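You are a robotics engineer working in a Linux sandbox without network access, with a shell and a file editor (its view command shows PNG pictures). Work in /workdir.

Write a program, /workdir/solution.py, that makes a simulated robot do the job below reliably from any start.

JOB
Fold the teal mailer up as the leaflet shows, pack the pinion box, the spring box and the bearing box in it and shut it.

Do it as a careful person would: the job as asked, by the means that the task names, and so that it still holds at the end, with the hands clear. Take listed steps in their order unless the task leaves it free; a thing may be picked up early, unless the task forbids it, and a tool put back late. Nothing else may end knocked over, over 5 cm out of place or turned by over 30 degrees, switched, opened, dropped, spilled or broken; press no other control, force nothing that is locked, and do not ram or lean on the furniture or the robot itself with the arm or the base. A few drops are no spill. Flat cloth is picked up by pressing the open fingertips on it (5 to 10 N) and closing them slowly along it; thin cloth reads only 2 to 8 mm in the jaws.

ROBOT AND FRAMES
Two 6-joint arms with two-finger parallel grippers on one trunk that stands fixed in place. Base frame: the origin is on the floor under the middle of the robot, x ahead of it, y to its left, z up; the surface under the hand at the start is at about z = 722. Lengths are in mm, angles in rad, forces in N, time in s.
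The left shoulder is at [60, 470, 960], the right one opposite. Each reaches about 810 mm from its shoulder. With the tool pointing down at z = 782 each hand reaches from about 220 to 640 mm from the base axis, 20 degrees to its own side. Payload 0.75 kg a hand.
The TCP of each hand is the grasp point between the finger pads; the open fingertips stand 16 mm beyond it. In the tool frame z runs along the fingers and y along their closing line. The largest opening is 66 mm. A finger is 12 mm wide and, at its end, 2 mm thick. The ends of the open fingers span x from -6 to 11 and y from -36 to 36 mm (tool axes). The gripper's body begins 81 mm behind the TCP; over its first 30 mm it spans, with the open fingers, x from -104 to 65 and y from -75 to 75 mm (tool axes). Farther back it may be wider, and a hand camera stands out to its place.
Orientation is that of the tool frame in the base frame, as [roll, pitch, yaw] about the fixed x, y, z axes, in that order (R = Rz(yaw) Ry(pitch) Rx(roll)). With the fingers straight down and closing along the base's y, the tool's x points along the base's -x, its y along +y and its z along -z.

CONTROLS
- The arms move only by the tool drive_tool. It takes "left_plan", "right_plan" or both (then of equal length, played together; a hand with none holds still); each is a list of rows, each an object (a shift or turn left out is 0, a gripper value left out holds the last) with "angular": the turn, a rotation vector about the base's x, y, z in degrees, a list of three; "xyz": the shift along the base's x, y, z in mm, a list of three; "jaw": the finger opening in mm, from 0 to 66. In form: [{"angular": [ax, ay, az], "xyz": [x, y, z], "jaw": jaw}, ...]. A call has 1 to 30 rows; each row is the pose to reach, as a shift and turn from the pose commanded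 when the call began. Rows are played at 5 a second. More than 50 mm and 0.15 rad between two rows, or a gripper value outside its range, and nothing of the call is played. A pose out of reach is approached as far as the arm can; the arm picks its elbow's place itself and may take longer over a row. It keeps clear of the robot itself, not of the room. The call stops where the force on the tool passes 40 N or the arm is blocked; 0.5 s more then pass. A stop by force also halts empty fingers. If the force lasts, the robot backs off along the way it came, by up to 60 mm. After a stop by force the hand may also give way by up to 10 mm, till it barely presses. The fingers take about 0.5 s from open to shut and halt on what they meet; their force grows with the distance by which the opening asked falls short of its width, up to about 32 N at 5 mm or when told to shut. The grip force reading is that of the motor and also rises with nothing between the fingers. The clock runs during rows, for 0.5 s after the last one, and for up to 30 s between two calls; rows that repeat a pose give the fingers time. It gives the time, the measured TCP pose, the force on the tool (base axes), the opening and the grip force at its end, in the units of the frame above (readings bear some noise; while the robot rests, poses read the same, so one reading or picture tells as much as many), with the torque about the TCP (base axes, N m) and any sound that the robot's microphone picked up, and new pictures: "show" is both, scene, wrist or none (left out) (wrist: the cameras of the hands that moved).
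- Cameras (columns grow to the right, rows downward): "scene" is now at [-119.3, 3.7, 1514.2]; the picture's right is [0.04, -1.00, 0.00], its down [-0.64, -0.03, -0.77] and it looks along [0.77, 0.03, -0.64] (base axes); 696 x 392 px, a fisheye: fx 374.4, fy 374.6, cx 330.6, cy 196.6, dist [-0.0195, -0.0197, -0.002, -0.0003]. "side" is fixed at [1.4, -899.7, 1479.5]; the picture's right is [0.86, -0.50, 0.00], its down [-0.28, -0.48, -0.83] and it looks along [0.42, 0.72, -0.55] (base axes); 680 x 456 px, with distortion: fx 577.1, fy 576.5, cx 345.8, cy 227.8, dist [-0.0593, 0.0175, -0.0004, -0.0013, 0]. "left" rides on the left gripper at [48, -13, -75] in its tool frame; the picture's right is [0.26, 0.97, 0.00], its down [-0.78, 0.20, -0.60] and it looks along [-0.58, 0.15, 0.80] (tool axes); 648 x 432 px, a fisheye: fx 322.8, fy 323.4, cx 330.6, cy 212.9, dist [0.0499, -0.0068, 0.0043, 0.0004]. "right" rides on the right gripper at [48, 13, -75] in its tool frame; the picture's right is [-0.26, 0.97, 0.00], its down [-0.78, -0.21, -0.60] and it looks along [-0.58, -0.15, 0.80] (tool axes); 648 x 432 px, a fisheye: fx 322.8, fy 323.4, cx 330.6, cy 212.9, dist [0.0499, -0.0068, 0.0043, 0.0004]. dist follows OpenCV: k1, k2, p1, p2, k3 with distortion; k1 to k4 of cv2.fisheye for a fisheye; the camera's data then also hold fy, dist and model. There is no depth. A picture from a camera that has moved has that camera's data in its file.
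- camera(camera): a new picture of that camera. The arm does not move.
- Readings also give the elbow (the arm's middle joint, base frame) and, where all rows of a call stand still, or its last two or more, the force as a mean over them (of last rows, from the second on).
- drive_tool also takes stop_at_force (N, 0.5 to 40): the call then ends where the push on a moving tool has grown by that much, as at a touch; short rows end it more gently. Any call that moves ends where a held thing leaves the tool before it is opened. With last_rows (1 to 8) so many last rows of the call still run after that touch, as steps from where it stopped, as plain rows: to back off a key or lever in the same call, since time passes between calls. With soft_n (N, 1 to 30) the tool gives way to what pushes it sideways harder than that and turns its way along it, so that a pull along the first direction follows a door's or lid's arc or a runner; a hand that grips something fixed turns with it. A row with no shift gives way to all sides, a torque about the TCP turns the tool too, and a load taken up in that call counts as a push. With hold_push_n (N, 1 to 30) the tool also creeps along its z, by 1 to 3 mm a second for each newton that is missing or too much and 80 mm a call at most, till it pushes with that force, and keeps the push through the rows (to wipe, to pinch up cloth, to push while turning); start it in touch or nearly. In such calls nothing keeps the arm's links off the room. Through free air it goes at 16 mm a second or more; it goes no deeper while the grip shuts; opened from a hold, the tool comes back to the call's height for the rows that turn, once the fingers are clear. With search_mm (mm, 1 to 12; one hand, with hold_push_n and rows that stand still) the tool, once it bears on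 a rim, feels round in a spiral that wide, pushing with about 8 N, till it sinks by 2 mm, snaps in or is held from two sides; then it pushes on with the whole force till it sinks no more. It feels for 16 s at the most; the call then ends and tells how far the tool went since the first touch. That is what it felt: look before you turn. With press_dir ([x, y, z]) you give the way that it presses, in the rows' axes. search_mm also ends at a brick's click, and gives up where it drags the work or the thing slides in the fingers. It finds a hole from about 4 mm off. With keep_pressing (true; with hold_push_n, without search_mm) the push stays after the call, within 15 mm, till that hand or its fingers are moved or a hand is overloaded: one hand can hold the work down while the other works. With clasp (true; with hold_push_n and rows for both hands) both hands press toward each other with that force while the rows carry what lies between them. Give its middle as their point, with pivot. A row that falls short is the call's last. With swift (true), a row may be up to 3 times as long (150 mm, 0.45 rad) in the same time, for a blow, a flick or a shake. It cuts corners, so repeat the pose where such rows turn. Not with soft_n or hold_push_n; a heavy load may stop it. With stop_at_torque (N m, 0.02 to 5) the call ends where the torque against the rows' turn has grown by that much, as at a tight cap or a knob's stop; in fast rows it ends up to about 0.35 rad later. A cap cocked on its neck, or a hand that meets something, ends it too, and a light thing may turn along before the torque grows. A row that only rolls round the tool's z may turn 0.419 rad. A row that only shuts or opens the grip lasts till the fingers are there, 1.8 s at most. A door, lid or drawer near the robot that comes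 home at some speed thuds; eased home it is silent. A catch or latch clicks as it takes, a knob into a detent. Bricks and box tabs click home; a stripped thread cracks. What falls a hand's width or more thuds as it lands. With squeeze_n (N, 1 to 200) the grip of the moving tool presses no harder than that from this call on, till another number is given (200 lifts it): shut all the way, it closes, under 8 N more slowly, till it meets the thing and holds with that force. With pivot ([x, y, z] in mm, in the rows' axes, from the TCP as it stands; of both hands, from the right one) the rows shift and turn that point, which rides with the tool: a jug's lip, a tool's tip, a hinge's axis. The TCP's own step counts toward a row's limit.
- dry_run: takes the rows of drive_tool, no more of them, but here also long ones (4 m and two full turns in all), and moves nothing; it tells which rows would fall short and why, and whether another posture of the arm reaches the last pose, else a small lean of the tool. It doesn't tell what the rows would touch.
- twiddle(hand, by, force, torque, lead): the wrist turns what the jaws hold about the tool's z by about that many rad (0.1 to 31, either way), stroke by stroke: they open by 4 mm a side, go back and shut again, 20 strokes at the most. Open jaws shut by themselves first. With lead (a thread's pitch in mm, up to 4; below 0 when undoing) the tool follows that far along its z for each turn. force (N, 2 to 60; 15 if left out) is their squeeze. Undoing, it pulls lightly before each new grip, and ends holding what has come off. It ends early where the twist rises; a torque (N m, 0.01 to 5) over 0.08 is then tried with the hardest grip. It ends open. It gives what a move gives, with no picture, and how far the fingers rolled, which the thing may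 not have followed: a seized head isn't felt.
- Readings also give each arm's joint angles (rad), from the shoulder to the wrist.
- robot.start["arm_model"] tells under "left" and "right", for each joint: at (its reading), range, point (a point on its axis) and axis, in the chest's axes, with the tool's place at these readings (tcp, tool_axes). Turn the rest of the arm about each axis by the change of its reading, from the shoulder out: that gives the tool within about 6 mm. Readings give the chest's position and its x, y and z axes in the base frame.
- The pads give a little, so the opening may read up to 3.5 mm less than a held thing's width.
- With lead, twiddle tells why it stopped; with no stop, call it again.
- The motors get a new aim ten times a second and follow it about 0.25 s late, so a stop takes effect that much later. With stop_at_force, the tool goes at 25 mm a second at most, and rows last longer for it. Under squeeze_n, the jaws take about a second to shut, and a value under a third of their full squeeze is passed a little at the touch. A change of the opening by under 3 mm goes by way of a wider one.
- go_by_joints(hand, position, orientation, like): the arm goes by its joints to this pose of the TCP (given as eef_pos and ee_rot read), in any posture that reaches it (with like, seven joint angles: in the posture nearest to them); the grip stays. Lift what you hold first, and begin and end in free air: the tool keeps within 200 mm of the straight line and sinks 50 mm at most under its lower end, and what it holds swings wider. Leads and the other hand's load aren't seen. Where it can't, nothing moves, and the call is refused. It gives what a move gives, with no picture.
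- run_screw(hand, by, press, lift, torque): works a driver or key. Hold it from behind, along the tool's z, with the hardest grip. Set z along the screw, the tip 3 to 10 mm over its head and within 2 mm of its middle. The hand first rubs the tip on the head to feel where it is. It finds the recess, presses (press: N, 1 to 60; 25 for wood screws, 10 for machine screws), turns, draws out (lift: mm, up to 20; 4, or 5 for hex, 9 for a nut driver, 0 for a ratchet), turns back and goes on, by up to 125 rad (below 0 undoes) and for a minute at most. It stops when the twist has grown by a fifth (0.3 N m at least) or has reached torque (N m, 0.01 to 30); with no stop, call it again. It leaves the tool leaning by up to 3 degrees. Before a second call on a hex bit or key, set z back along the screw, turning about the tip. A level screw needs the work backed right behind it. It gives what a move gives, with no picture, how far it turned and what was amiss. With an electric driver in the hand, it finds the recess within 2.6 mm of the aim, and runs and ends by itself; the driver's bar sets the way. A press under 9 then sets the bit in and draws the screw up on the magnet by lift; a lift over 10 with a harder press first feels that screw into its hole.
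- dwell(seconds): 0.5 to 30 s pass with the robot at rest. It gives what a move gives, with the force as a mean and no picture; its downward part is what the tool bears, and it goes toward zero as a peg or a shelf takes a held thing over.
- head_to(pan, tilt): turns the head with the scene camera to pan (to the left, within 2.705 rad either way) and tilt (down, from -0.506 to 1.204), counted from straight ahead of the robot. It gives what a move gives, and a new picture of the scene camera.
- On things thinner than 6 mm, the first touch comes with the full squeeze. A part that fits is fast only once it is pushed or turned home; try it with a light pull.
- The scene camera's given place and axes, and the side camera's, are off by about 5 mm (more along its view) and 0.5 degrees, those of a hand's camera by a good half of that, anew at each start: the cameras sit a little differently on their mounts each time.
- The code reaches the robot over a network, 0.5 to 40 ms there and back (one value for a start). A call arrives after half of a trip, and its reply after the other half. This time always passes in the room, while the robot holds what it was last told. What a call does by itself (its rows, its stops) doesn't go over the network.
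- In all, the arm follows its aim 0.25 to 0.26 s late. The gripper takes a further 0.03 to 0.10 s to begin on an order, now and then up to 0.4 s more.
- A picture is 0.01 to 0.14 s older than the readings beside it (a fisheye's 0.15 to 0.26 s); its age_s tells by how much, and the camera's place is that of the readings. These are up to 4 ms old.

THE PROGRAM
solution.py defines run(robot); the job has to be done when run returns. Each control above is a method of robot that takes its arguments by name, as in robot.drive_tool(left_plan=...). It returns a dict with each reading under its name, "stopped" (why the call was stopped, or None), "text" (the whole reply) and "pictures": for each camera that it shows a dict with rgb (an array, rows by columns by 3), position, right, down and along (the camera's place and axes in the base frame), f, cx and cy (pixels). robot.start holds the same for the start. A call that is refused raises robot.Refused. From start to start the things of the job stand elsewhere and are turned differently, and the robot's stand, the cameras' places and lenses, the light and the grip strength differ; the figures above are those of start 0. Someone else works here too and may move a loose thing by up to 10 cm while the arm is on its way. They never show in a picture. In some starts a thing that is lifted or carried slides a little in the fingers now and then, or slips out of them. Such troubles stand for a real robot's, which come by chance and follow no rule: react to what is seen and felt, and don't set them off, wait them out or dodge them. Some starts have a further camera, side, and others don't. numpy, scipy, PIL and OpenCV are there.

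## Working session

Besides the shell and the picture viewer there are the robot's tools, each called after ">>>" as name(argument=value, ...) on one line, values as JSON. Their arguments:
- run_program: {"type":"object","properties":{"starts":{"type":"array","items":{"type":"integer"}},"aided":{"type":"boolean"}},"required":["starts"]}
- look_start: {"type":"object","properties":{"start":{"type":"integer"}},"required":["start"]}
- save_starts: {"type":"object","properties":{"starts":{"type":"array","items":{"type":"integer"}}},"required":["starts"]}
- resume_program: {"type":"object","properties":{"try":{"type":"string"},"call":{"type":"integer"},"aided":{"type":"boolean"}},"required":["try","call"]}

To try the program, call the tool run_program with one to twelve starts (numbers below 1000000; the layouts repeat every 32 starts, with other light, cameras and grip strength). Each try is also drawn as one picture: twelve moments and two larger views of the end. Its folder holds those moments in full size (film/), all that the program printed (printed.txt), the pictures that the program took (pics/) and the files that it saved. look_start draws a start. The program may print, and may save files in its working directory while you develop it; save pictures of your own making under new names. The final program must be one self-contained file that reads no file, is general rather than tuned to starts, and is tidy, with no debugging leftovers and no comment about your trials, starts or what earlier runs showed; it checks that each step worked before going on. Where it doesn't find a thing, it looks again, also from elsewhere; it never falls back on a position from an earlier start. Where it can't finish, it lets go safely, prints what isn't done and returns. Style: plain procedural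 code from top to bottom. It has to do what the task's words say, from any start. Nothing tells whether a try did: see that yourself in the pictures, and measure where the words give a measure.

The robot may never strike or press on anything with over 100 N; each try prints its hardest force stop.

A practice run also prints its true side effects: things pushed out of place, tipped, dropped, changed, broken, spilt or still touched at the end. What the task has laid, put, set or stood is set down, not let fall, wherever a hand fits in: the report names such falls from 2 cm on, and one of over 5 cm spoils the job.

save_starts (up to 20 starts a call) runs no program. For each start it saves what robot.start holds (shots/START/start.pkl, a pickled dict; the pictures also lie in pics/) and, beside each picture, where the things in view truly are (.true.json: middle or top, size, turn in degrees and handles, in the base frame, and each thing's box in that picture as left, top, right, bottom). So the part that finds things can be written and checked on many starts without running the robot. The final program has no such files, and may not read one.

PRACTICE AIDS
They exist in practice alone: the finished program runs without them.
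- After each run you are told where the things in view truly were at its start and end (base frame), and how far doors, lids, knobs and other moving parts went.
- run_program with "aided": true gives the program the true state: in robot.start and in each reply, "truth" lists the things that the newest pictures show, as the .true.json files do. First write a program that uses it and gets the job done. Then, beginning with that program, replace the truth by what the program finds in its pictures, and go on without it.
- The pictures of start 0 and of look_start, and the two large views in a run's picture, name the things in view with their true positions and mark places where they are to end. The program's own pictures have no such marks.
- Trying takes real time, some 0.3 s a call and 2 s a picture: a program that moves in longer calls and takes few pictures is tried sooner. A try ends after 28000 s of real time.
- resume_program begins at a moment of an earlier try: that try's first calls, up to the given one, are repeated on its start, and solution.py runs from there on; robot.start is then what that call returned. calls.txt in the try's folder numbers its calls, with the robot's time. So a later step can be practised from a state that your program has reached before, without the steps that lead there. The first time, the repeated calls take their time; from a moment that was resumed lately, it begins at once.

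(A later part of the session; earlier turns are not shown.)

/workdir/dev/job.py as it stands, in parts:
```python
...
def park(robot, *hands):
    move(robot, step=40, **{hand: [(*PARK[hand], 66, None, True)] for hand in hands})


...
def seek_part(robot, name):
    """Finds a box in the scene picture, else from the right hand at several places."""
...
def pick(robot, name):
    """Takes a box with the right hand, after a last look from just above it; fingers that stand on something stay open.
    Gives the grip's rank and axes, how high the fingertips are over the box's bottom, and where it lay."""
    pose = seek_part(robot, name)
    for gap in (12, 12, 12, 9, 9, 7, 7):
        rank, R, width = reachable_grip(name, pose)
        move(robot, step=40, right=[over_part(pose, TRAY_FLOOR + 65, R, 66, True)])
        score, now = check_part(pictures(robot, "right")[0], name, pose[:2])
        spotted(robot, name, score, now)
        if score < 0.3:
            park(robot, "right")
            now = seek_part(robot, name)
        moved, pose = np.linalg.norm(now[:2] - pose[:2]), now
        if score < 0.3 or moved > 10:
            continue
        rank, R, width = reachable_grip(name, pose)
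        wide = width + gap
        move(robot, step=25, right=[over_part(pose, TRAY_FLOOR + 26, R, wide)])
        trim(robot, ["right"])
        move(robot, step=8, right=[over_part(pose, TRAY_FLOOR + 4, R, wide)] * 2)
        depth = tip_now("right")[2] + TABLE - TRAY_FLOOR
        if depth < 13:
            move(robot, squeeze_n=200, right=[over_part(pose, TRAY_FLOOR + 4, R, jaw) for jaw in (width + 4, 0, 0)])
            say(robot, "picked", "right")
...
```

```bash
cd /workdir && python3 - <<'E'
s=open('dev/job.py').read()
a='''        if score < 0.3:
            park(robot, "right")
            now = seek_part(robot, name)
        moved, pose = np.linalg.norm(now[:2] - pose[:2]), now
        if score < 0.3 or moved > 10:
            continue
'''
b='''        moved, pose = np.linalg.norm(now[:2] - pose[:2]) > 10, now
        if score < (0.36 if moved else 0.22):
            park(robot, "right")
            pose = seek_part(robot, name)
            continue
        if moved:
            continue
'''
assert s.count(a)==1
open('dev/job.py','w').write(s.replace(a,b))
E
python3 dev/build.py && cp solution.py old/built_105.py && diff old/built_104.py solution.py; python3 -m pyflakes solution.py 2>&1 | head; python3 -c "import solution"
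```

```text
1490 lines
641a642,660
> def fit_part(view, name, top, start):
>     """Moves a box's outline from a place to the best match nearby: its score, and x, y and the yaw of its length."""
>     pose = np.r_[start, 0]
>     for step, turn, count in ((4, 15, 12), (1.4, 4, 4), (0.4, 1.2, 4)):
>         poses = pose + np.mgrid[-4:5, -4:5, -count:count + 1].reshape(3, -1).T * [step, step, turn]
>         scores = part_match(view, name, top, poses)
>         pose = poses[scores.argmax()]
>     return scores.max(), pose
> 
> 
> def check_part(view, name, expected):
>     """The match for a box close to where it is expected; an overexposed picture is darkened first."""
>     level = np.median(view["colour"].mean(-1)[view["hidden"] == 0]) / 255
>     gamma = float(np.clip(np.log(0.75) / np.log(min(level, 0.99)), 1, 3))
>     view, top = dict(view, colour=tint(255 * (view["colour"] / 255) ** gamma, name)), TRAY_FLOOR + HEIGHT
>     results = [fit_part(view, name, top, expected + shift) for shift in itertools.product((-22, 0, 22), repeat=2)]
>     return max(results, key=lambda result: result[0])
> 
> 
643c662
<     """The best match for a box in one picture: its score, and x, y and the yaw of its length."""
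---
>     """The best match for a box in a whole stretch of one picture."""
650,655c669
<         pose = np.r_[np.array(middle) + (np.array(spot) - size // 2) * 3.0, 0]
<         for step, turn, count in ((4, 15, 12), (1.4, 4, 4), (0.4, 1.2, 4)):
<             poses = pose + np.mgrid[-4:5, -4:5, -count:count + 1].reshape(3, -1).T * [step, step, turn]
<             scores = part_match(view, name, top, poses)
<             pose = poses[scores.argmax()]
<         results.append((scores.max(), pose))
---
>         results.append(fit_part(view, name, top, np.array(middle) + (np.array(spot) - size // 2) * 3.0))
1211,1212c1225,1227
<         score, now = find_part(pictures(robot, "right")[0], name, middle=pose[:2], span=260)
<         if score < 0.3:
---
>         score, now = check_part(pictures(robot, "right")[0], name, pose[:2])
>         moved, pose = np.linalg.norm(now[:2] - pose[:2]) > 10, now
>         if score < (0.36 if moved else 0.22):
1214,1216c1229,1231
<             now = seek_part(robot, name)
<         moved, pose = np.linalg.norm(now[:2] - pose[:2]), now
<         if score < 0.3 or moved > 10:
---
>             pose = seek_part(robot, name)
>             continue
>         if moved:
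python3.13: No module named pyflakes
```

>>> run_program(starts=[336,425,427,429,430,435,437,442,444,446,418,440])

```text
start 336: the program ran to its end; ended at 1062 s after 589 calls; force stops 0; side effects: none; picture: runs/105_start336/film.png
truly, at the start (base frame, mm): teal mailer middle [292.0, 112.0, 723.0], turned -92.0 degrees; pinion box middle [548.0, -105.0, 734.0], turned 98.0 degrees; teal mailer inside top [296.0, 112.0, 725.0], turned -92.0 degrees; spring box middle [468.0, -116.0, 734.0], turned 98.0 degrees; bearing box middle [391.0, -126.0, 734.0], turned 98.0 degrees; teal mailer left back ear middle [376.0, 212.0, 723.0], turned to 0.0 degrees (shut 90.0, open 0.0); teal mailer back wall middle [374.0, 109.0, 723.0], turned to -0.0 degrees (shut 90.0, open 0.0); teal mailer left lid wing middle [457.0, 201.0, 723.0], turned to 0.0 degrees (shut 90.0, open 0.0); teal mailer lid middle [454.0, 107.0, 723.0], turned to -0.0 degrees (shut 90.0, open 0.0); teal mailer left outer wall middle [295.0, 226.0, 723.0], turned to -0.0 degrees (shut 90.0, open 0.0); teal mailer left wall top middle [296.0, 260.0, 723.0], turned to -0.0 degrees (shut 90.0, open 0.0); teal mailer left inner wall middle [298.0, 293.0, 723.0], turned to -0.0 degrees (shut 90.0, open 0.0); teal mailer tuck flap middle [531.0, 104.0, 723.0], turned to -0.0 degrees (shut 90.0, open 0.0); teal mailer right back ear middle [369.0, 7.0, 723.0], turned to 0.0 degrees (shut 90.0, open 0.0); teal mailer right lid wing middle [451.0, 12.0, 723.0], turned to 0.0 degrees (shut 90.0, open 0.0); teal mailer left front ear middle [214.0, 217.0, 723.0], turned to -0.0 degrees (shut 90.0, open 0.0)
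truly, at the end (base frame, mm): teal mailer middle [391.0, 98.0, 723.0], turned -89.0 degrees; pinion box middle [396.0, 98.0, 733.0], turned 1.0 degrees; teal mailer inside top [395.0, 98.0, 725.0], turned -89.0 degrees; spring box middle [398.0, 98.0, 749.0], turned 1.0 degrees; bearing box middle [396.0, 98.0, 765.0], turned 1.0 degrees; teal mailer left wall top middle [390.0, 178.0, 784.0], turned to 94.0 degrees (shut 90.0, open 0.0); green club t-shirt middle [317.0, -344.0, 748.0], its own corners (two of the hem, then the upper outer ends) [[423.0, -395.0, 724.0], [329.0, -300.0, 724.0], [326.0, -331.0, 728.0], [361.0, -433.0, 723.0]], the middle of its top edge [251.0, -328.0, 726.0], 22% lying open; teal mailer left outer wall middle [390.0, 181.0, 754.0], turned to 89.6 degrees (shut 90.0, open 0.0); teal mailer left front ear middle [361.0, 178.0, 753.0], turned to 89.4 degrees (shut 90.0, open 0.0); teal mailer left lid wing middle [392.0, 168.0, 760.0], turned to 95.4 degrees (shut 90.0, open 0.0); teal mailer left inner wall middle [391.0, 174.0, 754.0], turned to 85.3 degrees (shut 90.0, open 0.0); teal mailer left back ear middle [419.0, 178.0, 752.0], turned to 89.5 degrees (shut 90.0, open 0.0); teal mailer lid middle [392.0, 98.0, 782.0], turned to 91.1 degrees (shut 90.0, open 0.0); teal mailer tuck flap middle [342.0, 97.0, 753.0], turned to 88.4 degrees (shut 90.0, open 0.0); teal mailer front wall middle [339.0, 97.0, 754.0], turned to 88.1 degrees (shut 90.0, open 0.0); teal mailer back wall middle [442.0, 98.0, 754.0], turned to 91.2 degrees (shut 90.0, open 0.0)
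truly, parts that move: teal mailer left back ear turns from 90 (shut) to 0 (open) degrees: 0 at the start, -65.8 to 151.3 on the way, 89.5 at the end; teal mailer back wall turns from 90 (shut) to 0 (open) degrees: -0 at the start, -0.1 to 158.8 on the way, 91.2 at the end; teal mailer left lid wing turns from 90 (shut) to 0 (open) degrees: 0 at the start, 0 to 161.3 on the way, 95.4 at the end; teal mailer lid turns from 90 (shut) to 0 (open) degrees: -0 at the start, -23 to 91.4 on the way, 91.1 at the end; teal mailer left outer wall turns from 90 (shut) to 0 (open) degrees: -0 at the start, -0.2 to 91.1 on the way, 89.6 at the end; teal mailer left wall top turns from 90 (shut) to 0 (open) degrees: -0 at the start, -0.4 to 98.8 on the way, 94 at the end; teal mailer left inner wall turns from 90 (shut) to 0 (open) degrees: -0 at the start, -0 to 109.9 on the way, 85.3 at the end; teal mailer tuck flap turns from 90 (shut) to 0 (open) degrees: -0 at the start, -0 to 119.7 on the way, 88.4 at the end
The mailer is folded, packed and shut.

start 425: the program ran to its end; ended at 1017 s after 577 calls; force stops 0; side effects: none; picture: runs/105_start425/film.png
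truly, at the start (base frame, mm): teal mailer middle [321.0, 96.0, 723.0], turned -102.0 degrees; pinion box middle [385.0, -187.0, 734.0], turned -72.0 degrees; teal mailer inside top [325.0, 95.0, 725.0], turned -102.0 degrees; spring box middle [461.0, -163.0, 734.0], turned -72.0 degrees; bearing box middle [535.0, -139.0, 734.0], turned -72.0 degrees; order tray middle [461.0, -163.0, 728.0], turned -72.0 degrees; teal mailer right inner wall middle [283.0, -81.0, 723.0], turned to -0.0 degrees (shut 90.0, open 0.0); teal mailer back wall middle [401.0, 79.0, 723.0], turned to -0.0 degrees (shut 90.0, open 0.0); teal mailer right wall top middle [290.0, -48.0, 723.0], turned to -0.0 degrees (shut 90.0, open 0.0); teal mailer right back ear middle [378.0, -21.0, 723.0], turned to 0.0 degrees (shut 90.0, open 0.0); green club t-shirt middle [367.0, -394.0, 748.0], its own corners (two of the hem, then the upper outer ends) [[473.0, -445.0, 724.0], [379.0, -350.0, 724.0], [376.0, -381.0, 728.0], [411.0, -483.0, 723.0]], the middle of its top edge [301.0, -378.0, 726.0], 22% lying open; teal mailer front wall middle [241.0, 113.0, 723.0], turned to 0.0 degrees (shut 90.0, open 0.0); teal mailer left outer wall middle [345.0, 208.0, 723.0], turned to -0.0 degrees (shut 90.0, open 0.0); teal mailer right lid wing middle [460.0, -30.0, 723.0], turned to 0.0 degrees (shut 90.0, open 0.0); teal mailer left back ear middle [421.0, 180.0, 723.0], turned to 0.0 degrees (shut 90.0, open 0.0); teal mailer right outer wall middle [297.0, -15.0, 723.0], turned to -0.0 degrees (shut 90.0, open 0.0)
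truly, at the end (base frame, mm): teal mailer middle [381.0, 104.0, 723.0], turned -88.0 degrees; pinion box middle [390.0, 106.0, 733.0], turned -177.0 degrees; teal mailer inside top [385.0, 104.0, 725.0], turned -88.0 degrees; spring box middle [390.0, 105.0, 749.0], turned -178.0 degrees; bearing box middle [387.0, 104.0, 765.0], turned -177.0 degrees; teal mailer left wall top middle [379.0, 184.0, 784.0], turned to 93.0 degrees (shut 90.0, open 0.0); teal mailer left outer wall middle [379.0, 187.0, 754.0], turned to 89.6 degrees (shut 90.0, open 0.0); teal mailer left lid wing middle [380.0, 174.0, 760.0], turned to 95.1 degrees (shut 90.0, open 0.0); teal mailer left front ear middle [349.0, 183.0, 753.0], turned to 89.4 degrees (shut 90.0, open 0.0); teal mailer left inner wall middle [379.0, 180.0, 754.0], turned to 86.3 degrees (shut 90.0, open 0.0); teal mailer left back ear middle [407.0, 185.0, 752.0], turned to 89.5 degrees (shut 90.0, open 0.0); green club t-shirt middle [367.0, -394.0, 748.0], its own corners (two of the hem, then the upper outer ends) [[473.0, -445.0, 724.0], [379.0, -350.0, 724.0], [376.0, -381.0, 728.0], [411.0, -483.0, 723.0]], the middle of its top edge [301.0, -378.0, 726.0], 22% lying open; teal mailer lid middle [382.0, 104.0, 783.0], turned to 91.0 degrees (shut 90.0, open 0.0); orange club t-shirt middle [364.0, 458.0, 745.0], its own corners (two of the hem, then the upper outer ends) [[256.0, 515.0, 724.0], [350.0, 420.0, 724.0], [355.0, 449.0, 726.0], [319.0, 552.0, 723.0]], the middle of its top edge [430.0, 447.0, 726.0], 22% lying open; order tray middle [477.0, -163.0, 728.0], turned -72.0 degrees; teal mailer tuck flap middle [332.0, 102.0, 754.0], turned to 88.5 degrees (shut 90.0, open 0.0)
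truly, parts that move: teal mailer right inner wall turns from 90 (shut) to 0 (open) degrees: -0 at the start, -0 to 111 on the way, 84.6 at the end; teal mailer back wall turns from 90 (shut) to 0 (open) degrees: -0 at the start, -0.3 to 157.2 on the way, 91.3 at the end; teal mailer right wall top turns from 90 (shut) to 0 (open) degrees: -0 at the start, -0.2 to 98.1 on the way, 94.7 at the end; teal mailer right back ear turns from 90 (shut) to 0 (open) degrees: 0 at the start, -65.4 to 143.3 on the way, 89.5 at the end; teal mailer front wall turns from 90 (shut) to 0 (open) degrees: 0 at the start, 0 to 159.8 on the way, 87.6 at the end; teal mailer left outer wall turns from 90 (shut) to 0 (open) degrees: -0 at the start, -0.2 to 90.5 on the way, 89.6 at the end; teal mailer right lid wing turns from 90 (shut) to 0 (open) degrees: 0 at the start, -24.6 to 160.1 on the way, 95.4 at the end; teal mailer left back ear turns from 90 (shut) to 0 (open) degrees: 0 at the start, -60.7 to 145.4 on the way, 89.5 at the end
The mailer is folded, packed and shut.

start 427: the program ran to its end; ended at 1003 s after 543 calls; force stops 0; side effects: none; picture: runs/105_start427/film.png
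truly, at the start (base frame, mm): teal mailer middle [336.0, 133.0, 723.0], turned -67.0 degrees; pinion box middle [357.0, -136.0, 734.0], turned -90.0 degrees; teal mailer inside top [340.0, 134.0, 725.0], turned -67.0 degrees; spring box middle [437.0, -136.0, 734.0], turned -90.0 degrees; bearing box middle [515.0, -136.0, 734.0], turned -90.0 degrees; order tray middle [437.0, -136.0, 728.0], turned -90.0 degrees; green club t-shirt middle [367.0, -344.0, 748.0], its own corners (two of the hem, then the upper outer ends) [[473.0, -395.0, 724.0], [379.0, -300.0, 724.0], [376.0, -331.0, 728.0], [411.0, -433.0, 723.0]], the middle of its top edge [301.0, -328.0, 726.0], 22% lying open; teal mailer right inner wall middle [406.0, -34.0, 723.0], turned to -0.0 degrees (shut 90.0, open 0.0); teal mailer right wall top middle [394.0, -3.0, 723.0], turned to -0.0 degrees (shut 90.0, open 0.0); teal mailer front wall middle [261.0, 101.0, 723.0], turned to 0.0 degrees (shut 90.0, open 0.0); teal mailer back wall middle [412.0, 165.0, 723.0], turned to -0.0 degrees (shut 90.0, open 0.0); teal mailer right outer wall middle [380.0, 28.0, 723.0], turned to -0.0 degrees (shut 90.0, open 0.0); teal mailer right front ear middle [302.0, 7.0, 723.0], turned to -0.0 degrees (shut 90.0, open 0.0); teal mailer right back ear middle [450.0, 70.0, 723.0], turned to 0.0 degrees (shut 90.0, open 0.0); teal mailer left outer wall middle [292.0, 238.0, 723.0], turned to -0.0 degrees (shut 90.0, open 0.0); teal mailer left front ear middle [222.0, 196.0, 723.0], turned to -0.0 degrees (shut 90.0, open 0.0)
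truly, at the end (base frame, mm): teal mailer middle [390.0, 97.0, 724.0], turned -91.0 degrees; pinion box middle [398.0, 102.0, 733.0], turned 179.0 degrees; teal mailer inside top [394.0, 97.0, 725.0], turned -91.0 degrees; spring box middle [394.0, 100.0, 749.0], turned 179.0 degrees; bearing box middle [396.0, 100.0, 765.0], turned 179.0 degrees; teal mailer left wall top middle [392.0, 178.0, 784.0], turned to 93.1 degrees (shut 90.0, open 0.0); green club t-shirt middle [367.0, -344.0, 748.0], its own corners (two of the hem, then the upper outer ends) [[473.0, -395.0, 724.0], [379.0, -300.0, 724.0], [376.0, -331.0, 728.0], [411.0, -433.0, 723.0]], the middle of its top edge [301.0, -328.0, 726.0], 22% lying open; teal mailer left outer wall middle [392.0, 181.0, 754.0], turned to 89.6 degrees (shut 90.0, open 0.0); teal mailer left front ear middle [362.0, 178.0, 753.0], turned to 89.4 degrees (shut 90.0, open 0.0); teal mailer left lid wing middle [393.0, 167.0, 760.0], turned to 95.1 degrees (shut 90.0, open 0.0); teal mailer left inner wall middle [392.0, 174.0, 754.0], turned to 86.2 degrees (shut 90.0, open 0.0); teal mailer left back ear middle [420.0, 177.0, 752.0], turned to 89.5 degrees (shut 90.0, open 0.0); teal mailer lid middle [390.0, 97.0, 782.0], turned to 91.0 degrees (shut 90.0, open 0.0); order tray middle [437.0, -136.0, 728.0], turned -90.0 degrees; teal mailer tuck flap middle [341.0, 98.0, 754.0], turned to 88.5 degrees (shut 90.0, open 0.0); teal mailer front wall middle [338.0, 98.0, 754.0], turned to 88.3 degrees (shut 90.0, open 0.0)
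truly, parts that move: teal mailer right inner wall turns from 90 (shut) to 0 (open) degrees: -0 at the start, -0.1 to 110.9 on the way, 84.4 at the end; teal mailer right wall top turns from 90 (shut) to 0 (open) degrees: -0 at the start, -0.1 to 98.7 on the way, 94.9 at the end; teal mailer front wall turns from 90 (shut) to 0 (open) degrees: 0 at the start, 0 to 160.6 on the way, 88.3 at the end; teal mailer back wall turns from 90 (shut) to 0 (open) degrees: -0 at the start, -0 to 157.1 on the way, 91.3 at the end; teal mailer right outer wall turns from 90 (shut) to 0 (open) degrees: -0 at the start, -0.2 to 90.4 on the way, 89.6 at the end; teal mailer right front ear turns from 90 (shut) to 0 (open) degrees: -0 at the start, -76 to 151.5 on the way, 89.4 at the end; teal mailer right back ear turns from 90 (shut) to 0 (open) degrees: 0 at the start, -65.2 to 149.7 on the way, 89.5 at the end; teal mailer left outer wall turns from 90 (shut) to 0 (open) degrees: -0 at the start, -0.2 to 91.4 on the way, 89.6 at the end
The mailer is folded, packed and shut.

start 429: the program ran to its end; ended at 1055 s after 581 calls; force stops 0; side effects: none; picture: runs/105_start429/film.png
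truly, at the start (base frame, mm): teal mailer middle [394.0, 65.0, 723.0], turned -19.0 degrees; pinion box middle [266.0, -108.0, 734.0], turned -94.0 degrees; teal mailer inside top [395.0, 69.0, 725.0], turned -19.0 degrees; spring box middle [346.0, -114.0, 734.0], turned -94.0 degrees; bearing box middle [424.0, -120.0, 734.0], turned -94.0 degrees; green club t-shirt middle [367.0, -294.0, 748.0], its own corners (two of the hem, then the upper outer ends) [[473.0, -345.0, 724.0], [379.0, -250.0, 724.0], [376.0, -281.0, 728.0], [411.0, -383.0, 723.0]], the middle of its top edge [301.0, -278.0, 726.0], 22% lying open; teal mailer left back ear middle [324.0, 175.0, 723.0], turned to 0.0 degrees (shut 90.0, open 0.0); teal mailer left outer wall middle [287.0, 103.0, 723.0], turned to -0.0 degrees (shut 90.0, open 0.0); teal mailer left wall top middle [255.0, 114.0, 723.0], turned to -0.0 degrees (shut 90.0, open 0.0); teal mailer left inner wall middle [224.0, 125.0, 723.0], turned to -0.0 degrees (shut 90.0, open 0.0); teal mailer back wall middle [421.0, 142.0, 723.0], turned to -0.0 degrees (shut 90.0, open 0.0); teal mailer left lid wing middle [359.0, 249.0, 723.0], turned to 0.0 degrees (shut 90.0, open 0.0); order tray middle [346.0, -114.0, 728.0], turned -94.0 degrees; teal mailer left front ear middle [271.0, 23.0, 723.0], turned to -0.0 degrees (shut 90.0, open 0.0); teal mailer lid middle [448.0, 218.0, 723.0], turned to -0.0 degrees (shut 90.0, open 0.0); teal mailer front wall middle [367.0, -12.0, 723.0], turned to 0.0 degrees (shut 90.0, open 0.0)
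truly, at the end (base frame, mm): teal mailer middle [384.0, 108.0, 723.0], turned -89.0 degrees; pinion box middle [393.0, 109.0, 733.0], turned -179.0 degrees; teal mailer inside top [388.0, 108.0, 725.0], turned -89.0 degrees; spring box middle [392.0, 109.0, 749.0], turned -179.0 degrees; bearing box middle [393.0, 109.0, 765.0], turned -178.0 degrees; teal mailer left wall top middle [383.0, 189.0, 784.0], turned to 93.3 degrees (shut 90.0, open 0.0); green club t-shirt middle [367.0, -294.0, 748.0], its own corners (two of the hem, then the upper outer ends) [[473.0, -345.0, 724.0], [379.0, -250.0, 724.0], [376.0, -281.0, 728.0], [411.0, -383.0, 723.0]], the middle of its top edge [301.0, -278.0, 726.0], 22% lying open; teal mailer left outer wall middle [383.0, 192.0, 754.0], turned to 89.6 degrees (shut 90.0, open 0.0); teal mailer left front ear middle [352.0, 188.0, 754.0], turned to 89.4 degrees (shut 90.0, open 0.0); teal mailer left lid wing middle [384.0, 178.0, 760.0], turned to 95.1 degrees (shut 90.0, open 0.0); teal mailer left inner wall middle [383.0, 185.0, 754.0], turned to 86.0 degrees (shut 90.0, open 0.0); teal mailer left back ear middle [411.0, 189.0, 752.0], turned to 89.5 degrees (shut 90.0, open 0.0); teal mailer lid middle [384.0, 108.0, 782.0], turned to 91.0 degrees (shut 90.0, open 0.0); order tray middle [343.0, -113.0, 728.0], turned -95.0 degrees; teal mailer tuck flap middle [335.0, 108.0, 754.0], turned to 88.5 degrees (shut 90.0, open 0.0); teal mailer front wall middle [331.0, 108.0, 754.0], turned to 87.0 degrees (shut 90.0, open 0.0)
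truly, parts that move: teal mailer left back ear turns from 90 (shut) to 0 (open) degrees: 0 at the start, -61.9 to 152.2 on the way, 89.5 at the end; teal mailer left outer wall turns from 90 (shut) to 0 (open) degrees: -0 at the start, -0.2 to 91 on the way, 89.6 at the end; teal mailer left wall top turns from 90 (shut) to 0 (open) degrees: -0 at the start, -0.1 to 99.4 on the way, 93.3 at the end; teal mailer left inner wall turns from 90 (shut) to 0 (open) degrees: -0 at the start, -0 to 109.6 on the way, 86 at the end; teal mailer back wall turns from 90 (shut) to 0 (open) degrees: -0 at the start, -0.1 to 157.8 on the way, 91.3 at the end; teal mailer left lid wing turns from 90 (shut) to 0 (open) degrees: 0 at the start, 0 to 161 on the way, 95.1 at the end; teal mailer left front ear turns from 90 (shut) to 0 (open) degrees: -0 at the start, -72.6 to 147.9 on the way, 89.4 at the end; teal mailer lid turns from 90 (shut) to 0 (open) degrees: -0 at the start, -18.8 to 91.4 on the way, 91 at the end
The mailer is folded, packed and shut.

start 430: the program ran to its end; ended at 1055 s after 593 calls; force stops 0; side effects: none; picture: runs/105_start430/film.png
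truly, at the start (base frame, mm): teal mailer middle [328.0, 118.0, 723.0], turned -74.0 degrees; pinion box middle [491.0, -178.0, 734.0], turned 92.0 degrees; teal mailer inside top [332.0, 119.0, 725.0], turned -74.0 degrees; spring box middle [411.0, -180.0, 734.0], turned 92.0 degrees; bearing box middle [333.0, -183.0, 734.0], turned 92.0 degrees; order tray middle [411.0, -180.0, 728.0], turned 92.0 degrees; teal mailer right inner wall middle [379.0, -56.0, 723.0], turned to -0.0 degrees (shut 90.0, open 0.0); teal mailer right wall top middle [370.0, -24.0, 723.0], turned to -0.0 degrees (shut 90.0, open 0.0); teal mailer right outer wall middle [360.0, 8.0, 723.0], turned to -0.0 degrees (shut 90.0, open 0.0); teal mailer right front ear middle [279.0, -4.0, 723.0], turned to -0.0 degrees (shut 90.0, open 0.0); teal mailer back wall middle [407.0, 141.0, 723.0], turned to -0.0 degrees (shut 90.0, open 0.0); teal mailer front wall middle [250.0, 95.0, 723.0], turned to 0.0 degrees (shut 90.0, open 0.0); teal mailer right back ear middle [434.0, 42.0, 723.0], turned to 0.0 degrees (shut 90.0, open 0.0); teal mailer left outer wall middle [296.0, 227.0, 723.0], turned to -0.0 degrees (shut 90.0, open 0.0); green club t-shirt middle [317.0, -394.0, 748.0], its own corners (two of the hem, then the upper outer ends) [[423.0, -445.0, 724.0], [329.0, -350.0, 724.0], [326.0, -381.0, 728.0], [361.0, -483.0, 723.0]], the middle of its top edge [251.0, -378.0, 726.0], 22% lying open; teal mailer left back ear middle [376.0, 239.0, 723.0], turned to 0.0 degrees (shut 90.0, open 0.0)
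truly, at the end (base frame, mm): teal mailer middle [380.0, 89.0, 724.0], turned -89.0 degrees; pinion box middle [386.0, 89.0, 733.0], turned 3.0 degrees; teal mailer inside top [384.0, 89.0, 725.0], turned -89.0 degrees; spring box middle [388.0, 90.0, 749.0], turned 4.0 degrees; bearing box middle [386.0, 89.0, 765.0], turned 3.0 degrees; teal mailer left wall top middle [379.0, 169.0, 784.0], turned to 93.3 degrees (shut 90.0, open 0.0); teal mailer left outer wall middle [379.0, 172.0, 754.0], turned to 89.6 degrees (shut 90.0, open 0.0); teal mailer left front ear middle [350.0, 169.0, 753.0], turned to 89.4 degrees (shut 90.0, open 0.0); teal mailer left lid wing middle [380.0, 159.0, 760.0], turned to 94.3 degrees (shut 90.0, open 0.0); teal mailer left inner wall middle [379.0, 165.0, 754.0], turned to 86.0 degrees (shut 90.0, open 0.0); teal mailer left back ear middle [407.0, 169.0, 752.0], turned to 89.5 degrees (shut 90.0, open 0.0); green club t-shirt middle [317.0, -394.0, 748.0], its own corners (two of the hem, then the upper outer ends) [[423.0, -445.0, 724.0], [329.0, -350.0, 724.0], [326.0, -381.0, 728.0], [361.0, -483.0, 723.0]], the middle of its top edge [251.0, -378.0, 726.0], 22% lying open; order tray middle [410.0, -180.0, 728.0], turned 92.0 degrees; teal mailer lid middle [380.0, 89.0, 782.0], turned to 91.2 degrees (shut 90.0, open 0.0); orange club t-shirt middle [314.0, 462.0, 746.0], its own corners (two of the hem, then the upper outer ends) [[207.0, 515.0, 724.0], [301.0, 420.0, 724.0], [304.0, 450.0, 728.0], [269.0, 552.0, 723.0]], the middle of its top edge [379.0, 448.0, 726.0], 22% lying open; teal mailer front wall middle [328.0, 88.0, 754.0], turned to 89.1 degrees (shut 90.0, open 0.0)
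truly, parts that move: teal mailer right inner wall turns from 90 (shut) to 0 (open) degrees: -0 at the start, -0 to 110.4 on the way, 84.6 at the end; teal mailer right wall top turns from 90 (shut) to 0 (open) degrees: -0 at the start, -0 to 98.1 on the way, 94.9 at the end; teal mailer right outer wall turns from 90 (shut) to 0 (open) degrees: -0 at the start, -0.2 to 90.4 on the way, 89.6 at the end; teal mailer right front ear turns from 90 (shut) to 0 (open) degrees: -0 at the start, -75.4 to 157.1 on the way, 89.4 at the end; teal mailer back wall turns from 90 (shut) to 0 (open) degrees: -0 at the start, -0.2 to 156 on the way, 91.3 at the end; teal mailer front wall turns from 90 (shut) to 0 (open) degrees: 0 at the start, 0 to 160.5 on the way, 89.1 at the end; teal mailer right back ear turns from 90 (shut) to 0 (open) degrees: 0 at the start, -61.4 to 149.4 on the way, 89.5 at the end; teal mailer left outer wall turns from 90 (shut) to 0 (open) degrees: -0 at the start, -0.2 to 90.5 on the way, 89.6 at the end
The mailer is folded, packed and shut.

start 435: the program ran to its end; ended at 1037 s after 577 calls; force stops 0; side effects: none; picture: runs/105_start435/film.png
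truly, at the start (base frame, mm): teal mailer middle [316.0, 97.0, 723.0], turned -80.0 degrees; pinion box middle [286.0, -186.0, 734.0], turned -80.0 degrees; teal mailer inside top [320.0, 98.0, 725.0], turned -80.0 degrees; spring box middle [365.0, -172.0, 734.0], turned -80.0 degrees; bearing box middle [442.0, -159.0, 734.0], turned -80.0 degrees; order tray middle [365.0, -172.0, 728.0], turned -80.0 degrees; teal mailer right inner wall middle [348.0, -81.0, 723.0], turned to -0.0 degrees (shut 90.0, open 0.0); teal mailer back wall middle [397.0, 112.0, 723.0], turned to -0.0 degrees (shut 90.0, open 0.0); teal mailer right wall top middle [342.0, -48.0, 723.0], turned to -0.0 degrees (shut 90.0, open 0.0); teal mailer front wall middle [236.0, 83.0, 723.0], turned to 0.0 degrees (shut 90.0, open 0.0); teal mailer right outer wall middle [336.0, -15.0, 723.0], turned to -0.0 degrees (shut 90.0, open 0.0); teal mailer right back ear middle [414.0, 11.0, 723.0], turned to 0.0 degrees (shut 90.0, open 0.0); teal mailer left outer wall middle [296.0, 209.0, 723.0], turned to -0.0 degrees (shut 90.0, open 0.0); teal mailer left back ear middle [377.0, 212.0, 723.0], turned to 0.0 degrees (shut 90.0, open 0.0); teal mailer right front ear middle [255.0, -18.0, 723.0], turned to -0.0 degrees (shut 90.0, open 0.0); teal mailer lid middle [476.0, 126.0, 723.0], turned to -0.0 degrees (shut 90.0, open 0.0)
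truly, at the end (base frame, mm): teal mailer middle [385.0, 99.0, 723.0], turned -90.0 degrees; pinion box middle [391.0, 97.0, 733.0], turned -180.0 degrees; teal mailer inside top [389.0, 99.0, 725.0], turned -90.0 degrees; spring box middle [393.0, 101.0, 749.0], turned -180.0 degrees; bearing box middle [394.0, 99.0, 765.0], turned -179.0 degrees; teal mailer left wall top middle [385.0, 180.0, 784.0], turned to 92.4 degrees (shut 90.0, open 0.0); teal mailer left outer wall middle [385.0, 183.0, 754.0], turned to 89.6 degrees (shut 90.0, open 0.0); teal mailer left front ear middle [355.0, 179.0, 753.0], turned to 89.4 degrees (shut 90.0, open 0.0); teal mailer left lid wing middle [386.0, 169.0, 760.0], turned to 95.4 degrees (shut 90.0, open 0.0); teal mailer left inner wall middle [385.0, 176.0, 755.0], turned to 86.9 degrees (shut 90.0, open 0.0); teal mailer left back ear middle [413.0, 180.0, 752.0], turned to 89.5 degrees (shut 90.0, open 0.0); order tray middle [365.0, -172.0, 728.0], turned -80.0 degrees; green club t-shirt middle [317.0, -394.0, 748.0], its own corners (two of the hem, then the upper outer ends) [[423.0, -445.0, 724.0], [329.0, -350.0, 724.0], [326.0, -381.0, 728.0], [361.0, -483.0, 723.0]], the middle of its top edge [251.0, -378.0, 726.0], 22% lying open; teal mailer lid middle [386.0, 99.0, 783.0], turned to 91.0 degrees (shut 90.0, open 0.0); orange club t-shirt middle [314.0, 461.0, 746.0], its own corners (two of the hem, then the upper outer ends) [[207.0, 515.0, 724.0], [301.0, 420.0, 724.0], [304.0, 450.0, 727.0], [269.0, 552.0, 723.0]], the middle of its top edge [379.0, 448.0, 726.0], 22% lying open; teal mailer tuck flap middle [336.0, 99.0, 754.0], turned to 88.6 degrees (shut 90.0, open 0.0)
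truly, parts that move: teal mailer right inner wall turns from 90 (shut) to 0 (open) degrees: -0 at the start, -0 to 110.8 on the way, 84.6 at the end; teal mailer back wall turns from 90 (shut) to 0 (open) degrees: -0 at the start, -0.2 to 157.6 on the way, 91.3 at the end; teal mailer right wall top turns from 90 (shut) to 0 (open) degrees: -0 at the start, -0 to 98.4 on the way, 94.8 at the end; teal mailer front wall turns from 90 (shut) to 0 (open) degrees: 0 at the start, 0 to 159.9 on the way, 88.7 at the end; teal mailer right outer wall turns from 90 (shut) to 0 (open) degrees: -0 at the start, -0.3 to 90.4 on the way, 89.6 at the end; teal mailer right back ear turns from 90 (shut) to 0 (open) degrees: 0 at the start, -66.7 to 148 on the way, 89.5 at the end; teal mailer left outer wall turns from 90 (shut) to 0 (open) degrees: -0 at the start, -0.2 to 91.1 on the way, 89.6 at the end; teal mailer left back ear turns from 90 (shut) to 0 (open) degrees: 0 at the start, -61.7 to 150.6 on the way, 89.5 at the end
The mailer is folded, packed and shut.

start 437: the program ran to its end; ended at 1005 s after 551 calls; force stops 0; side effects: tee orange was pushed out of place; picture: runs/105_start437/film.png
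truly, at the start (base frame, mm): teal mailer middle [430.0, 129.0, 723.0], turned -42.0 degrees; pinion box middle [294.0, -141.0, 734.0], turned -94.0 degrees; teal mailer inside top [433.0, 132.0, 725.0], turned -42.0 degrees; spring box middle [374.0, -146.0, 734.0], turned -94.0 degrees; bearing box middle [452.0, -151.0, 734.0], turned -94.0 degrees; order tray middle [374.0, -146.0, 728.0], turned -94.0 degrees; teal mailer left outer wall middle [345.0, 205.0, 723.0], turned to -0.0 degrees (shut 90.0, open 0.0); teal mailer left wall top middle [319.0, 227.0, 723.0], turned to -0.0 degrees (shut 90.0, open 0.0); teal mailer left back ear middle [407.0, 258.0, 723.0], turned to 0.0 degrees (shut 90.0, open 0.0); teal mailer left front ear middle [300.0, 137.0, 723.0], turned to -0.0 degrees (shut 90.0, open 0.0); teal mailer back wall middle [485.0, 191.0, 723.0], turned to -0.0 degrees (shut 90.0, open 0.0); teal mailer left inner wall middle [295.0, 249.0, 723.0], turned to -0.0 degrees (shut 90.0, open 0.0); teal mailer front wall middle [376.0, 68.0, 723.0], turned to 0.0 degrees (shut 90.0, open 0.0); teal mailer right front ear middle [453.0, 1.0, 723.0], turned to -0.0 degrees (shut 90.0, open 0.0); teal mailer left lid wing middle [467.0, 313.0, 723.0], turned to 0.0 degrees (shut 90.0, open 0.0); teal mailer lid middle [538.0, 251.0, 723.0], turned to -0.0 degrees (shut 90.0, open 0.0)
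truly, at the end (base frame, mm): teal mailer middle [385.0, 100.0, 723.0], turned -89.0 degrees; pinion box middle [394.0, 100.0, 733.0], turned -179.0 degrees; teal mailer inside top [389.0, 100.0, 725.0], turned -89.0 degrees; spring box middle [389.0, 100.0, 749.0], turned -178.0 degrees; bearing box middle [391.0, 100.0, 765.0], turned -178.0 degrees; teal mailer left wall top middle [384.0, 181.0, 784.0], turned to 93.2 degrees (shut 90.0, open 0.0); teal mailer left outer wall middle [384.0, 184.0, 754.0], turned to 89.6 degrees (shut 90.0, open 0.0); teal mailer left lid wing middle [385.0, 170.0, 760.0], turned to 95.7 degrees (shut 90.0, open 0.0); teal mailer left front ear middle [354.0, 180.0, 753.0], turned to 89.4 degrees (shut 90.0, open 0.0); teal mailer left inner wall middle [384.0, 177.0, 754.0], turned to 86.1 degrees (shut 90.0, open 0.0); teal mailer left back ear middle [412.0, 181.0, 752.0], turned to 89.5 degrees (shut 90.0, open 0.0); green club t-shirt middle [367.0, -394.0, 748.0], its own corners (two of the hem, then the upper outer ends) [[473.0, -445.0, 724.0], [379.0, -350.0, 724.0], [376.0, -381.0, 728.0], [411.0, -483.0, 723.0]], the middle of its top edge [301.0, -378.0, 726.0], 22% lying open; teal mailer lid middle [385.0, 100.0, 783.0], turned to 91.0 degrees (shut 90.0, open 0.0); order tray middle [374.0, -143.0, 728.0], turned -94.0 degrees; orange club t-shirt middle [476.0, 190.0, 738.0], its own corners (two of the hem, then the upper outer ends) [[335.0, 316.0, 729.0], [466.0, 198.0, 729.0], [501.0, 173.0, 727.0], [380.0, 376.0, 731.0]], the middle of its top edge [611.0, 228.0, 725.0], 35% lying open; teal mailer tuck flap middle [336.0, 100.0, 754.0], turned to 88.6 degrees (shut 90.0, open 0.0)
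truly, parts that move: teal mailer left outer wall turns from 90 (shut) to 0 (open) degrees: -0 at the start, -0.2 to 90.9 on the way, 89.6 at the end; teal mailer left wall top turns from 90 (shut) to 0 (open) degrees: -0 at the start, -0.2 to 98.8 on the way, 93.2 at the end; teal mailer left back ear turns from 90 (shut) to 0 (open) degrees: 0 at the start, -63.5 to 148.8 on the way, 89.5 at the end; teal mailer left front ear turns from 90 (shut) to 0 (open) degrees: -0 at the start, -77.8 to 146.6 on the way, 89.4 at the end; teal mailer back wall turns from 90 (shut) to 0 (open) degrees: -0 at the start, -0.2 to 158 on the way, 91.3 at the end; teal mailer left inner wall turns from 90 (shut) to 0 (open) degrees: -0 at the start, -0 to 110.2 on the way, 86.1 at the end; teal mailer front wall turns from 90 (shut) to 0 (open) degrees: 0 at the start, 0 to 161.2 on the way, 88.7 at the end; teal mailer right front ear turns from 90 (shut) to 0 (open) degrees: -0 at the start, -77.8 to 157.4 on the way, 89.5 at the end
The mailer is folded, packed and shut.

start 442: the program ran to its end; ended at 1020 s after 563 calls; force stops 0; side effects: none; picture: runs/105_start442/film.png
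truly, at the start (base frame, mm): teal mailer middle [316.0, 120.0, 723.0], turned -71.0 degrees; pinion box middle [335.0, -178.0, 734.0], turned -90.0 degrees; teal mailer inside top [320.0, 122.0, 725.0], turned -71.0 degrees; spring box middle [415.0, -177.0, 734.0], turned -90.0 degrees; bearing box middle [493.0, -177.0, 734.0], turned -90.0 degrees; order tray middle [415.0, -177.0, 728.0], turned -90.0 degrees; teal mailer right inner wall middle [374.0, -51.0, 723.0], turned to -0.0 degrees (shut 90.0, open 0.0); teal mailer right wall top middle [364.0, -20.0, 723.0], turned to -0.0 degrees (shut 90.0, open 0.0); teal mailer right outer wall middle [353.0, 12.0, 723.0], turned to -0.0 degrees (shut 90.0, open 0.0); teal mailer right front ear middle [273.0, -3.0, 723.0], turned to -0.0 degrees (shut 90.0, open 0.0); green club t-shirt middle [367.0, -394.0, 748.0], its own corners (two of the hem, then the upper outer ends) [[473.0, -445.0, 724.0], [379.0, -350.0, 724.0], [376.0, -381.0, 728.0], [411.0, -483.0, 723.0]], the middle of its top edge [301.0, -378.0, 726.0], 22% lying open; teal mailer right back ear middle [425.0, 49.0, 723.0], turned to 0.0 degrees (shut 90.0, open 0.0); teal mailer back wall middle [394.0, 147.0, 723.0], turned to -0.0 degrees (shut 90.0, open 0.0); teal mailer front wall middle [239.0, 94.0, 723.0], turned to 0.0 degrees (shut 90.0, open 0.0); teal mailer left outer wall middle [279.0, 228.0, 723.0], turned to -0.0 degrees (shut 90.0, open 0.0); teal mailer left back ear middle [359.0, 243.0, 723.0], turned to 0.0 degrees (shut 90.0, open 0.0)
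truly, at the end (base frame, mm): teal mailer middle [387.0, 101.0, 724.0], turned -90.0 degrees; pinion box middle [395.0, 98.0, 733.0], turned -179.0 degrees; teal mailer inside top [391.0, 101.0, 725.0], turned -90.0 degrees; spring box middle [396.0, 98.0, 749.0], turned -179.0 degrees; bearing box middle [396.0, 101.0, 765.0], turned -178.0 degrees; teal mailer left wall top middle [386.0, 181.0, 784.0], turned to 93.5 degrees (shut 90.0, open 0.0); teal mailer left outer wall middle [386.0, 184.0, 754.0], turned to 89.6 degrees (shut 90.0, open 0.0); teal mailer left front ear middle [356.0, 180.0, 753.0], turned to 89.4 degrees (shut 90.0, open 0.0); teal mailer left lid wing middle [387.0, 170.0, 760.0], turned to 96.0 degrees (shut 90.0, open 0.0); teal mailer left inner wall middle [386.0, 177.0, 754.0], turned to 85.8 degrees (shut 90.0, open 0.0); teal mailer left back ear middle [414.0, 181.0, 752.0], turned to 89.5 degrees (shut 90.0, open 0.0); green club t-shirt middle [367.0, -394.0, 748.0], its own corners (two of the hem, then the upper outer ends) [[473.0, -445.0, 724.0], [379.0, -350.0, 724.0], [376.0, -381.0, 728.0], [411.0, -483.0, 723.0]], the middle of its top edge [301.0, -378.0, 726.0], 22% lying open; order tray middle [415.0, -177.0, 728.0], turned -90.0 degrees; teal mailer lid middle [387.0, 101.0, 783.0], turned to 91.0 degrees (shut 90.0, open 0.0); orange club t-shirt middle [363.0, 458.0, 745.0], its own corners (two of the hem, then the upper outer ends) [[256.0, 515.0, 724.0], [350.0, 420.0, 724.0], [355.0, 449.0, 726.0], [319.0, 552.0, 723.0]], the middle of its top edge [430.0, 447.0, 726.0], 23% lying open; teal mailer tuck flap middle [338.0, 100.0, 754.0], turned to 88.6 degrees (shut 90.0, open 0.0)
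truly, parts that move: teal mailer right inner wall turns from 90 (shut) to 0 (open) degrees: -0 at the start, -0 to 110.5 on the way, 84.4 at the end; teal mailer right wall top turns from 90 (shut) to 0 (open) degrees: -0 at the start, -0.9 to 98.1 on the way, 94.9 at the end; teal mailer right outer wall turns from 90 (shut) to 0 (open) degrees: -0 at the start, -0.2 to 90.4 on the way, 89.6 at the end; teal mailer right front ear turns from 90 (shut) to 0 (open) degrees: -0 at the start, -70 to 159.5 on the way, 89.4 at the end; teal mailer right back ear turns from 90 (shut) to 0 (open) degrees: 0 at the start, -62.3 to 147.5 on the way, 89.5 at the end; teal mailer back wall turns from 90 (shut) to 0 (open) degrees: -0 at the start, -0.2 to 156.3 on the way, 91.3 at the end; teal mailer front wall turns from 90 (shut) to 0 (open) degrees: 0 at the start, 0 to 158.9 on the way, 88.4 at the end; teal mailer left outer wall turns from 90 (shut) to 0 (open) degrees: -0 at the start, -0.2 to 90.6 on the way, 89.6 at the end
The mailer is folded, packed and shut.

start 444: the program ran to its end; ended at 1007 s after 551 calls; force stops 0; side effects: none; picture: runs/105_start444/film.png
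truly, at the start (base frame, mm): teal mailer middle [364.0, 119.0, 723.0], turned -59.0 degrees; pinion box middle [402.0, -160.0, 734.0], turned -96.0 degrees; teal mailer inside top [367.0, 121.0, 725.0], turned -59.0 degrees; spring box middle [482.0, -168.0, 734.0], turned -96.0 degrees; bearing box middle [559.0, -176.0, 734.0], turned -96.0 degrees; order tray middle [482.0, -168.0, 728.0], turned -96.0 degrees; teal mailer back wall middle [434.0, 161.0, 723.0], turned to -0.0 degrees (shut 90.0, open 0.0); teal mailer right back ear middle [485.0, 72.0, 723.0], turned to 0.0 degrees (shut 90.0, open 0.0); teal mailer right outer wall middle [421.0, 21.0, 723.0], turned to -0.0 degrees (shut 90.0, open 0.0); green club t-shirt middle [367.0, -394.0, 748.0], its own corners (two of the hem, then the upper outer ends) [[473.0, -445.0, 724.0], [379.0, -350.0, 724.0], [376.0, -381.0, 728.0], [411.0, -483.0, 723.0]], the middle of its top edge [301.0, -378.0, 726.0], 22% lying open; teal mailer front wall middle [293.0, 78.0, 723.0], turned to 0.0 degrees (shut 90.0, open 0.0); teal mailer left back ear middle [381.0, 248.0, 723.0], turned to 0.0 degrees (shut 90.0, open 0.0); teal mailer lid middle [504.0, 202.0, 723.0], turned to -0.0 degrees (shut 90.0, open 0.0); teal mailer left outer wall middle [306.0, 217.0, 723.0], turned to -0.0 degrees (shut 90.0, open 0.0); teal mailer right wall top middle [439.0, -8.0, 723.0], turned to -0.0 degrees (shut 90.0, open 0.0); teal mailer right front ear middle [346.0, -10.0, 723.0], turned to -0.0 degrees (shut 90.0, open 0.0)
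truly, at the end (base frame, mm): teal mailer middle [387.0, 100.0, 723.0], turned -89.0 degrees; pinion box middle [397.0, 98.0, 733.0], turned -180.0 degrees; teal mailer inside top [391.0, 100.0, 725.0], turned -89.0 degrees; spring box middle [394.0, 103.0, 749.0], turned -179.0 degrees; bearing box middle [397.0, 102.0, 765.0], turned -180.0 degrees; teal mailer left wall top middle [386.0, 180.0, 784.0], turned to 93.3 degrees (shut 90.0, open 0.0); teal mailer left front ear middle [355.0, 180.0, 754.0], turned to 89.4 degrees (shut 90.0, open 0.0); teal mailer left outer wall middle [386.0, 184.0, 754.0], turned to 89.6 degrees (shut 90.0, open 0.0); teal mailer left lid wing middle [387.0, 171.0, 760.0], turned to 93.2 degrees (shut 90.0, open 0.0); teal mailer left inner wall middle [386.0, 177.0, 754.0], turned to 86.0 degrees (shut 90.0, open 0.0); teal mailer left back ear middle [414.0, 181.0, 752.0], turned to 89.5 degrees (shut 90.0, open 0.0); green club t-shirt middle [367.0, -394.0, 748.0], its own corners (two of the hem, then the upper outer ends) [[473.0, -445.0, 724.0], [379.0, -350.0, 724.0], [376.0, -381.0, 728.0], [411.0, -483.0, 723.0]], the middle of its top edge [301.0, -378.0, 726.0], 22% lying open; teal mailer lid middle [388.0, 100.0, 783.0], turned to 91.0 degrees (shut 90.0, open 0.0); orange club t-shirt middle [364.0, 459.0, 744.0], its own corners (two of the hem, then the upper outer ends) [[257.0, 515.0, 724.0], [350.0, 420.0, 724.0], [355.0, 449.0, 727.0], [319.0, 552.0, 723.0]], the middle of its top edge [430.0, 447.0, 726.0], 22% lying open; teal mailer tuck flap middle [339.0, 99.0, 754.0], turned to 88.5 degrees (shut 90.0, open 0.0); teal mailer front wall middle [334.0, 99.0, 754.0], turned to 86.8 degrees (shut 90.0, open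 0.0)
truly, parts that move: teal mailer back wall turns from 90 (shut) to 0 (open) degrees: -0 at the start, -0.2 to 157.6 on the way, 91.3 at the end; teal mailer right back ear turns from 90 (shut) to 0 (open) degrees: 0 at the start, -66.5 to 151.7 on the way, 89.5 at the end; teal mailer right outer wall turns from 90 (shut) to 0 (open) degrees: -0 at the start, -0.3 to 90.4 on the way, 89.6 at the end; teal mailer front wall turns from 90 (shut) to 0 (open) degrees: 0 at the start, 0 to 160.7 on the way, 86.8 at the end; teal mailer left back ear turns from 90 (shut) to 0 (open) degrees: 0 at the start, -62.3 to 147.7 on the way, 89.5 at the end; teal mailer lid turns from 90 (shut) to 0 (open) degrees: -0 at the start, -19.3 to 91.4 on the way, 91 at the end; teal mailer left outer wall turns from 90 (shut) to 0 (open) degrees: -0 at the start, -0.2 to 91.1 on the way, 89.6 at the end; teal mailer right wall top turns from 90 (shut) to 0 (open) degrees: -0 at the start, -0.2 to 97.8 on the way, 94.4 at the end
The mailer is folded, packed and shut.

start 446: the program ran to its end; ended at 1027 s after 580 calls; force stops 0; side effects: none; picture: runs/105_start446/film.png
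truly, at the start (base frame, mm): teal mailer middle [309.0, 166.0, 723.0], turned -114.0 degrees; pinion box middle [316.0, -82.0, 734.0], turned -87.0 degrees; teal mailer inside top [313.0, 165.0, 725.0], turned -114.0 degrees; spring box middle [396.0, -77.0, 734.0], turned -87.0 degrees; bearing box middle [474.0, -73.0, 734.0], turned -87.0 degrees; order tray middle [396.0, -77.0, 728.0], turned -87.0 degrees; teal mailer right back ear middle [340.0, 40.0, 723.0], turned to 0.0 degrees (shut 90.0, open 0.0); teal mailer right lid wing middle [418.0, 13.0, 723.0], turned to 0.0 degrees (shut 90.0, open 0.0); teal mailer right inner wall middle [234.0, 2.0, 723.0], turned to -0.0 degrees (shut 90.0, open 0.0); teal mailer left outer wall middle [356.0, 270.0, 723.0], turned to -0.0 degrees (shut 90.0, open 0.0); teal mailer right wall top middle [248.0, 32.0, 723.0], turned to -0.0 degrees (shut 90.0, open 0.0); teal mailer left back ear middle [425.0, 226.0, 723.0], turned to 0.0 degrees (shut 90.0, open 0.0); teal mailer left wall top middle [370.0, 301.0, 723.0], turned to -0.0 degrees (shut 90.0, open 0.0); teal mailer right outer wall middle [262.0, 63.0, 723.0], turned to -0.0 degrees (shut 90.0, open 0.0); teal mailer back wall middle [384.0, 132.0, 723.0], turned to -0.0 degrees (shut 90.0, open 0.0); teal mailer left front ear middle [278.0, 293.0, 723.0], turned to -0.0 degrees (shut 90.0, open 0.0)
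truly, at the end (base frame, mm): teal mailer middle [383.0, 96.0, 723.0], turned -90.0 degrees; pinion box middle [386.0, 97.0, 733.0], turned -180.0 degrees; teal mailer inside top [387.0, 96.0, 725.0], turned -90.0 degrees; spring box middle [391.0, 95.0, 749.0], turned 180.0 degrees; bearing box middle [386.0, 96.0, 765.0], turned 179.0 degrees; teal mailer left wall top middle [382.0, 176.0, 784.0], turned to 92.9 degrees (shut 90.0, open 0.0); green club t-shirt middle [367.0, -294.0, 748.0], its own corners (two of the hem, then the upper outer ends) [[473.0, -345.0, 724.0], [379.0, -250.0, 724.0], [376.0, -281.0, 728.0], [411.0, -383.0, 723.0]], the middle of its top edge [301.0, -278.0, 726.0], 22% lying open; teal mailer left outer wall middle [382.0, 180.0, 754.0], turned to 89.6 degrees (shut 90.0, open 0.0); teal mailer left front ear middle [353.0, 176.0, 753.0], turned to 89.4 degrees (shut 90.0, open 0.0); teal mailer left lid wing middle [384.0, 166.0, 760.0], turned to 95.2 degrees (shut 90.0, open 0.0); teal mailer left inner wall middle [382.0, 172.0, 755.0], turned to 86.5 degrees (shut 90.0, open 0.0); teal mailer left back ear middle [411.0, 176.0, 752.0], turned to 89.5 degrees (shut 90.0, open 0.0); teal mailer lid middle [383.0, 96.0, 782.0], turned to 91.1 degrees (shut 90.0, open 0.0); teal mailer front wall middle [331.0, 96.0, 754.0], turned to 88.7 degrees (shut 90.0, open 0.0); teal mailer tuck flap middle [334.0, 96.0, 753.0], turned to 88.4 degrees (shut 90.0, open 0.0); teal mailer back wall middle [434.0, 96.0, 754.0], turned to 91.3 degrees (shut 90.0, open 0.0)
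truly, parts that move: teal mailer right back ear turns from 90 (shut) to 0 (open) degrees: 0 at the start, -65.8 to 148.5 on the way, 89.5 at the end; teal mailer right lid wing turns from 90 (shut) to 0 (open) degrees: 0 at the start, -23.5 to 162.6 on the way, 95.2 at the end; teal mailer right inner wall turns from 90 (shut) to 0 (open) degrees: -0 at the start, -0 to 108.6 on the way, 84.8 at the end; teal mailer left outer wall turns from 90 (shut) to 0 (open) degrees: -0 at the start, -0.2 to 91.1 on the way, 89.6 at the end; teal mailer right wall top turns from 90 (shut) to 0 (open) degrees: -0 at the start, -0 to 98.4 on the way, 94.5 at the end; teal mailer left back ear turns from 90 (shut) to 0 (open) degrees: 0 at the start, -60.2 to 152.4 on the way, 89.5 at the end; teal mailer left wall top turns from 90 (shut) to 0 (open) degrees: -0 at the start, -0 to 99 on the way, 92.9 at the end; teal mailer right outer wall turns from 90 (shut) to 0 (open) degrees: -0 at the start, -0.2 to 90.5 on the way, 89.6 at the end
The mailer is folded, packed and shut.

start 418: the program ran to its end; ended at 1044 s after 578 calls; force stops 0; side effects: none; picture: runs/105_start418/film.png
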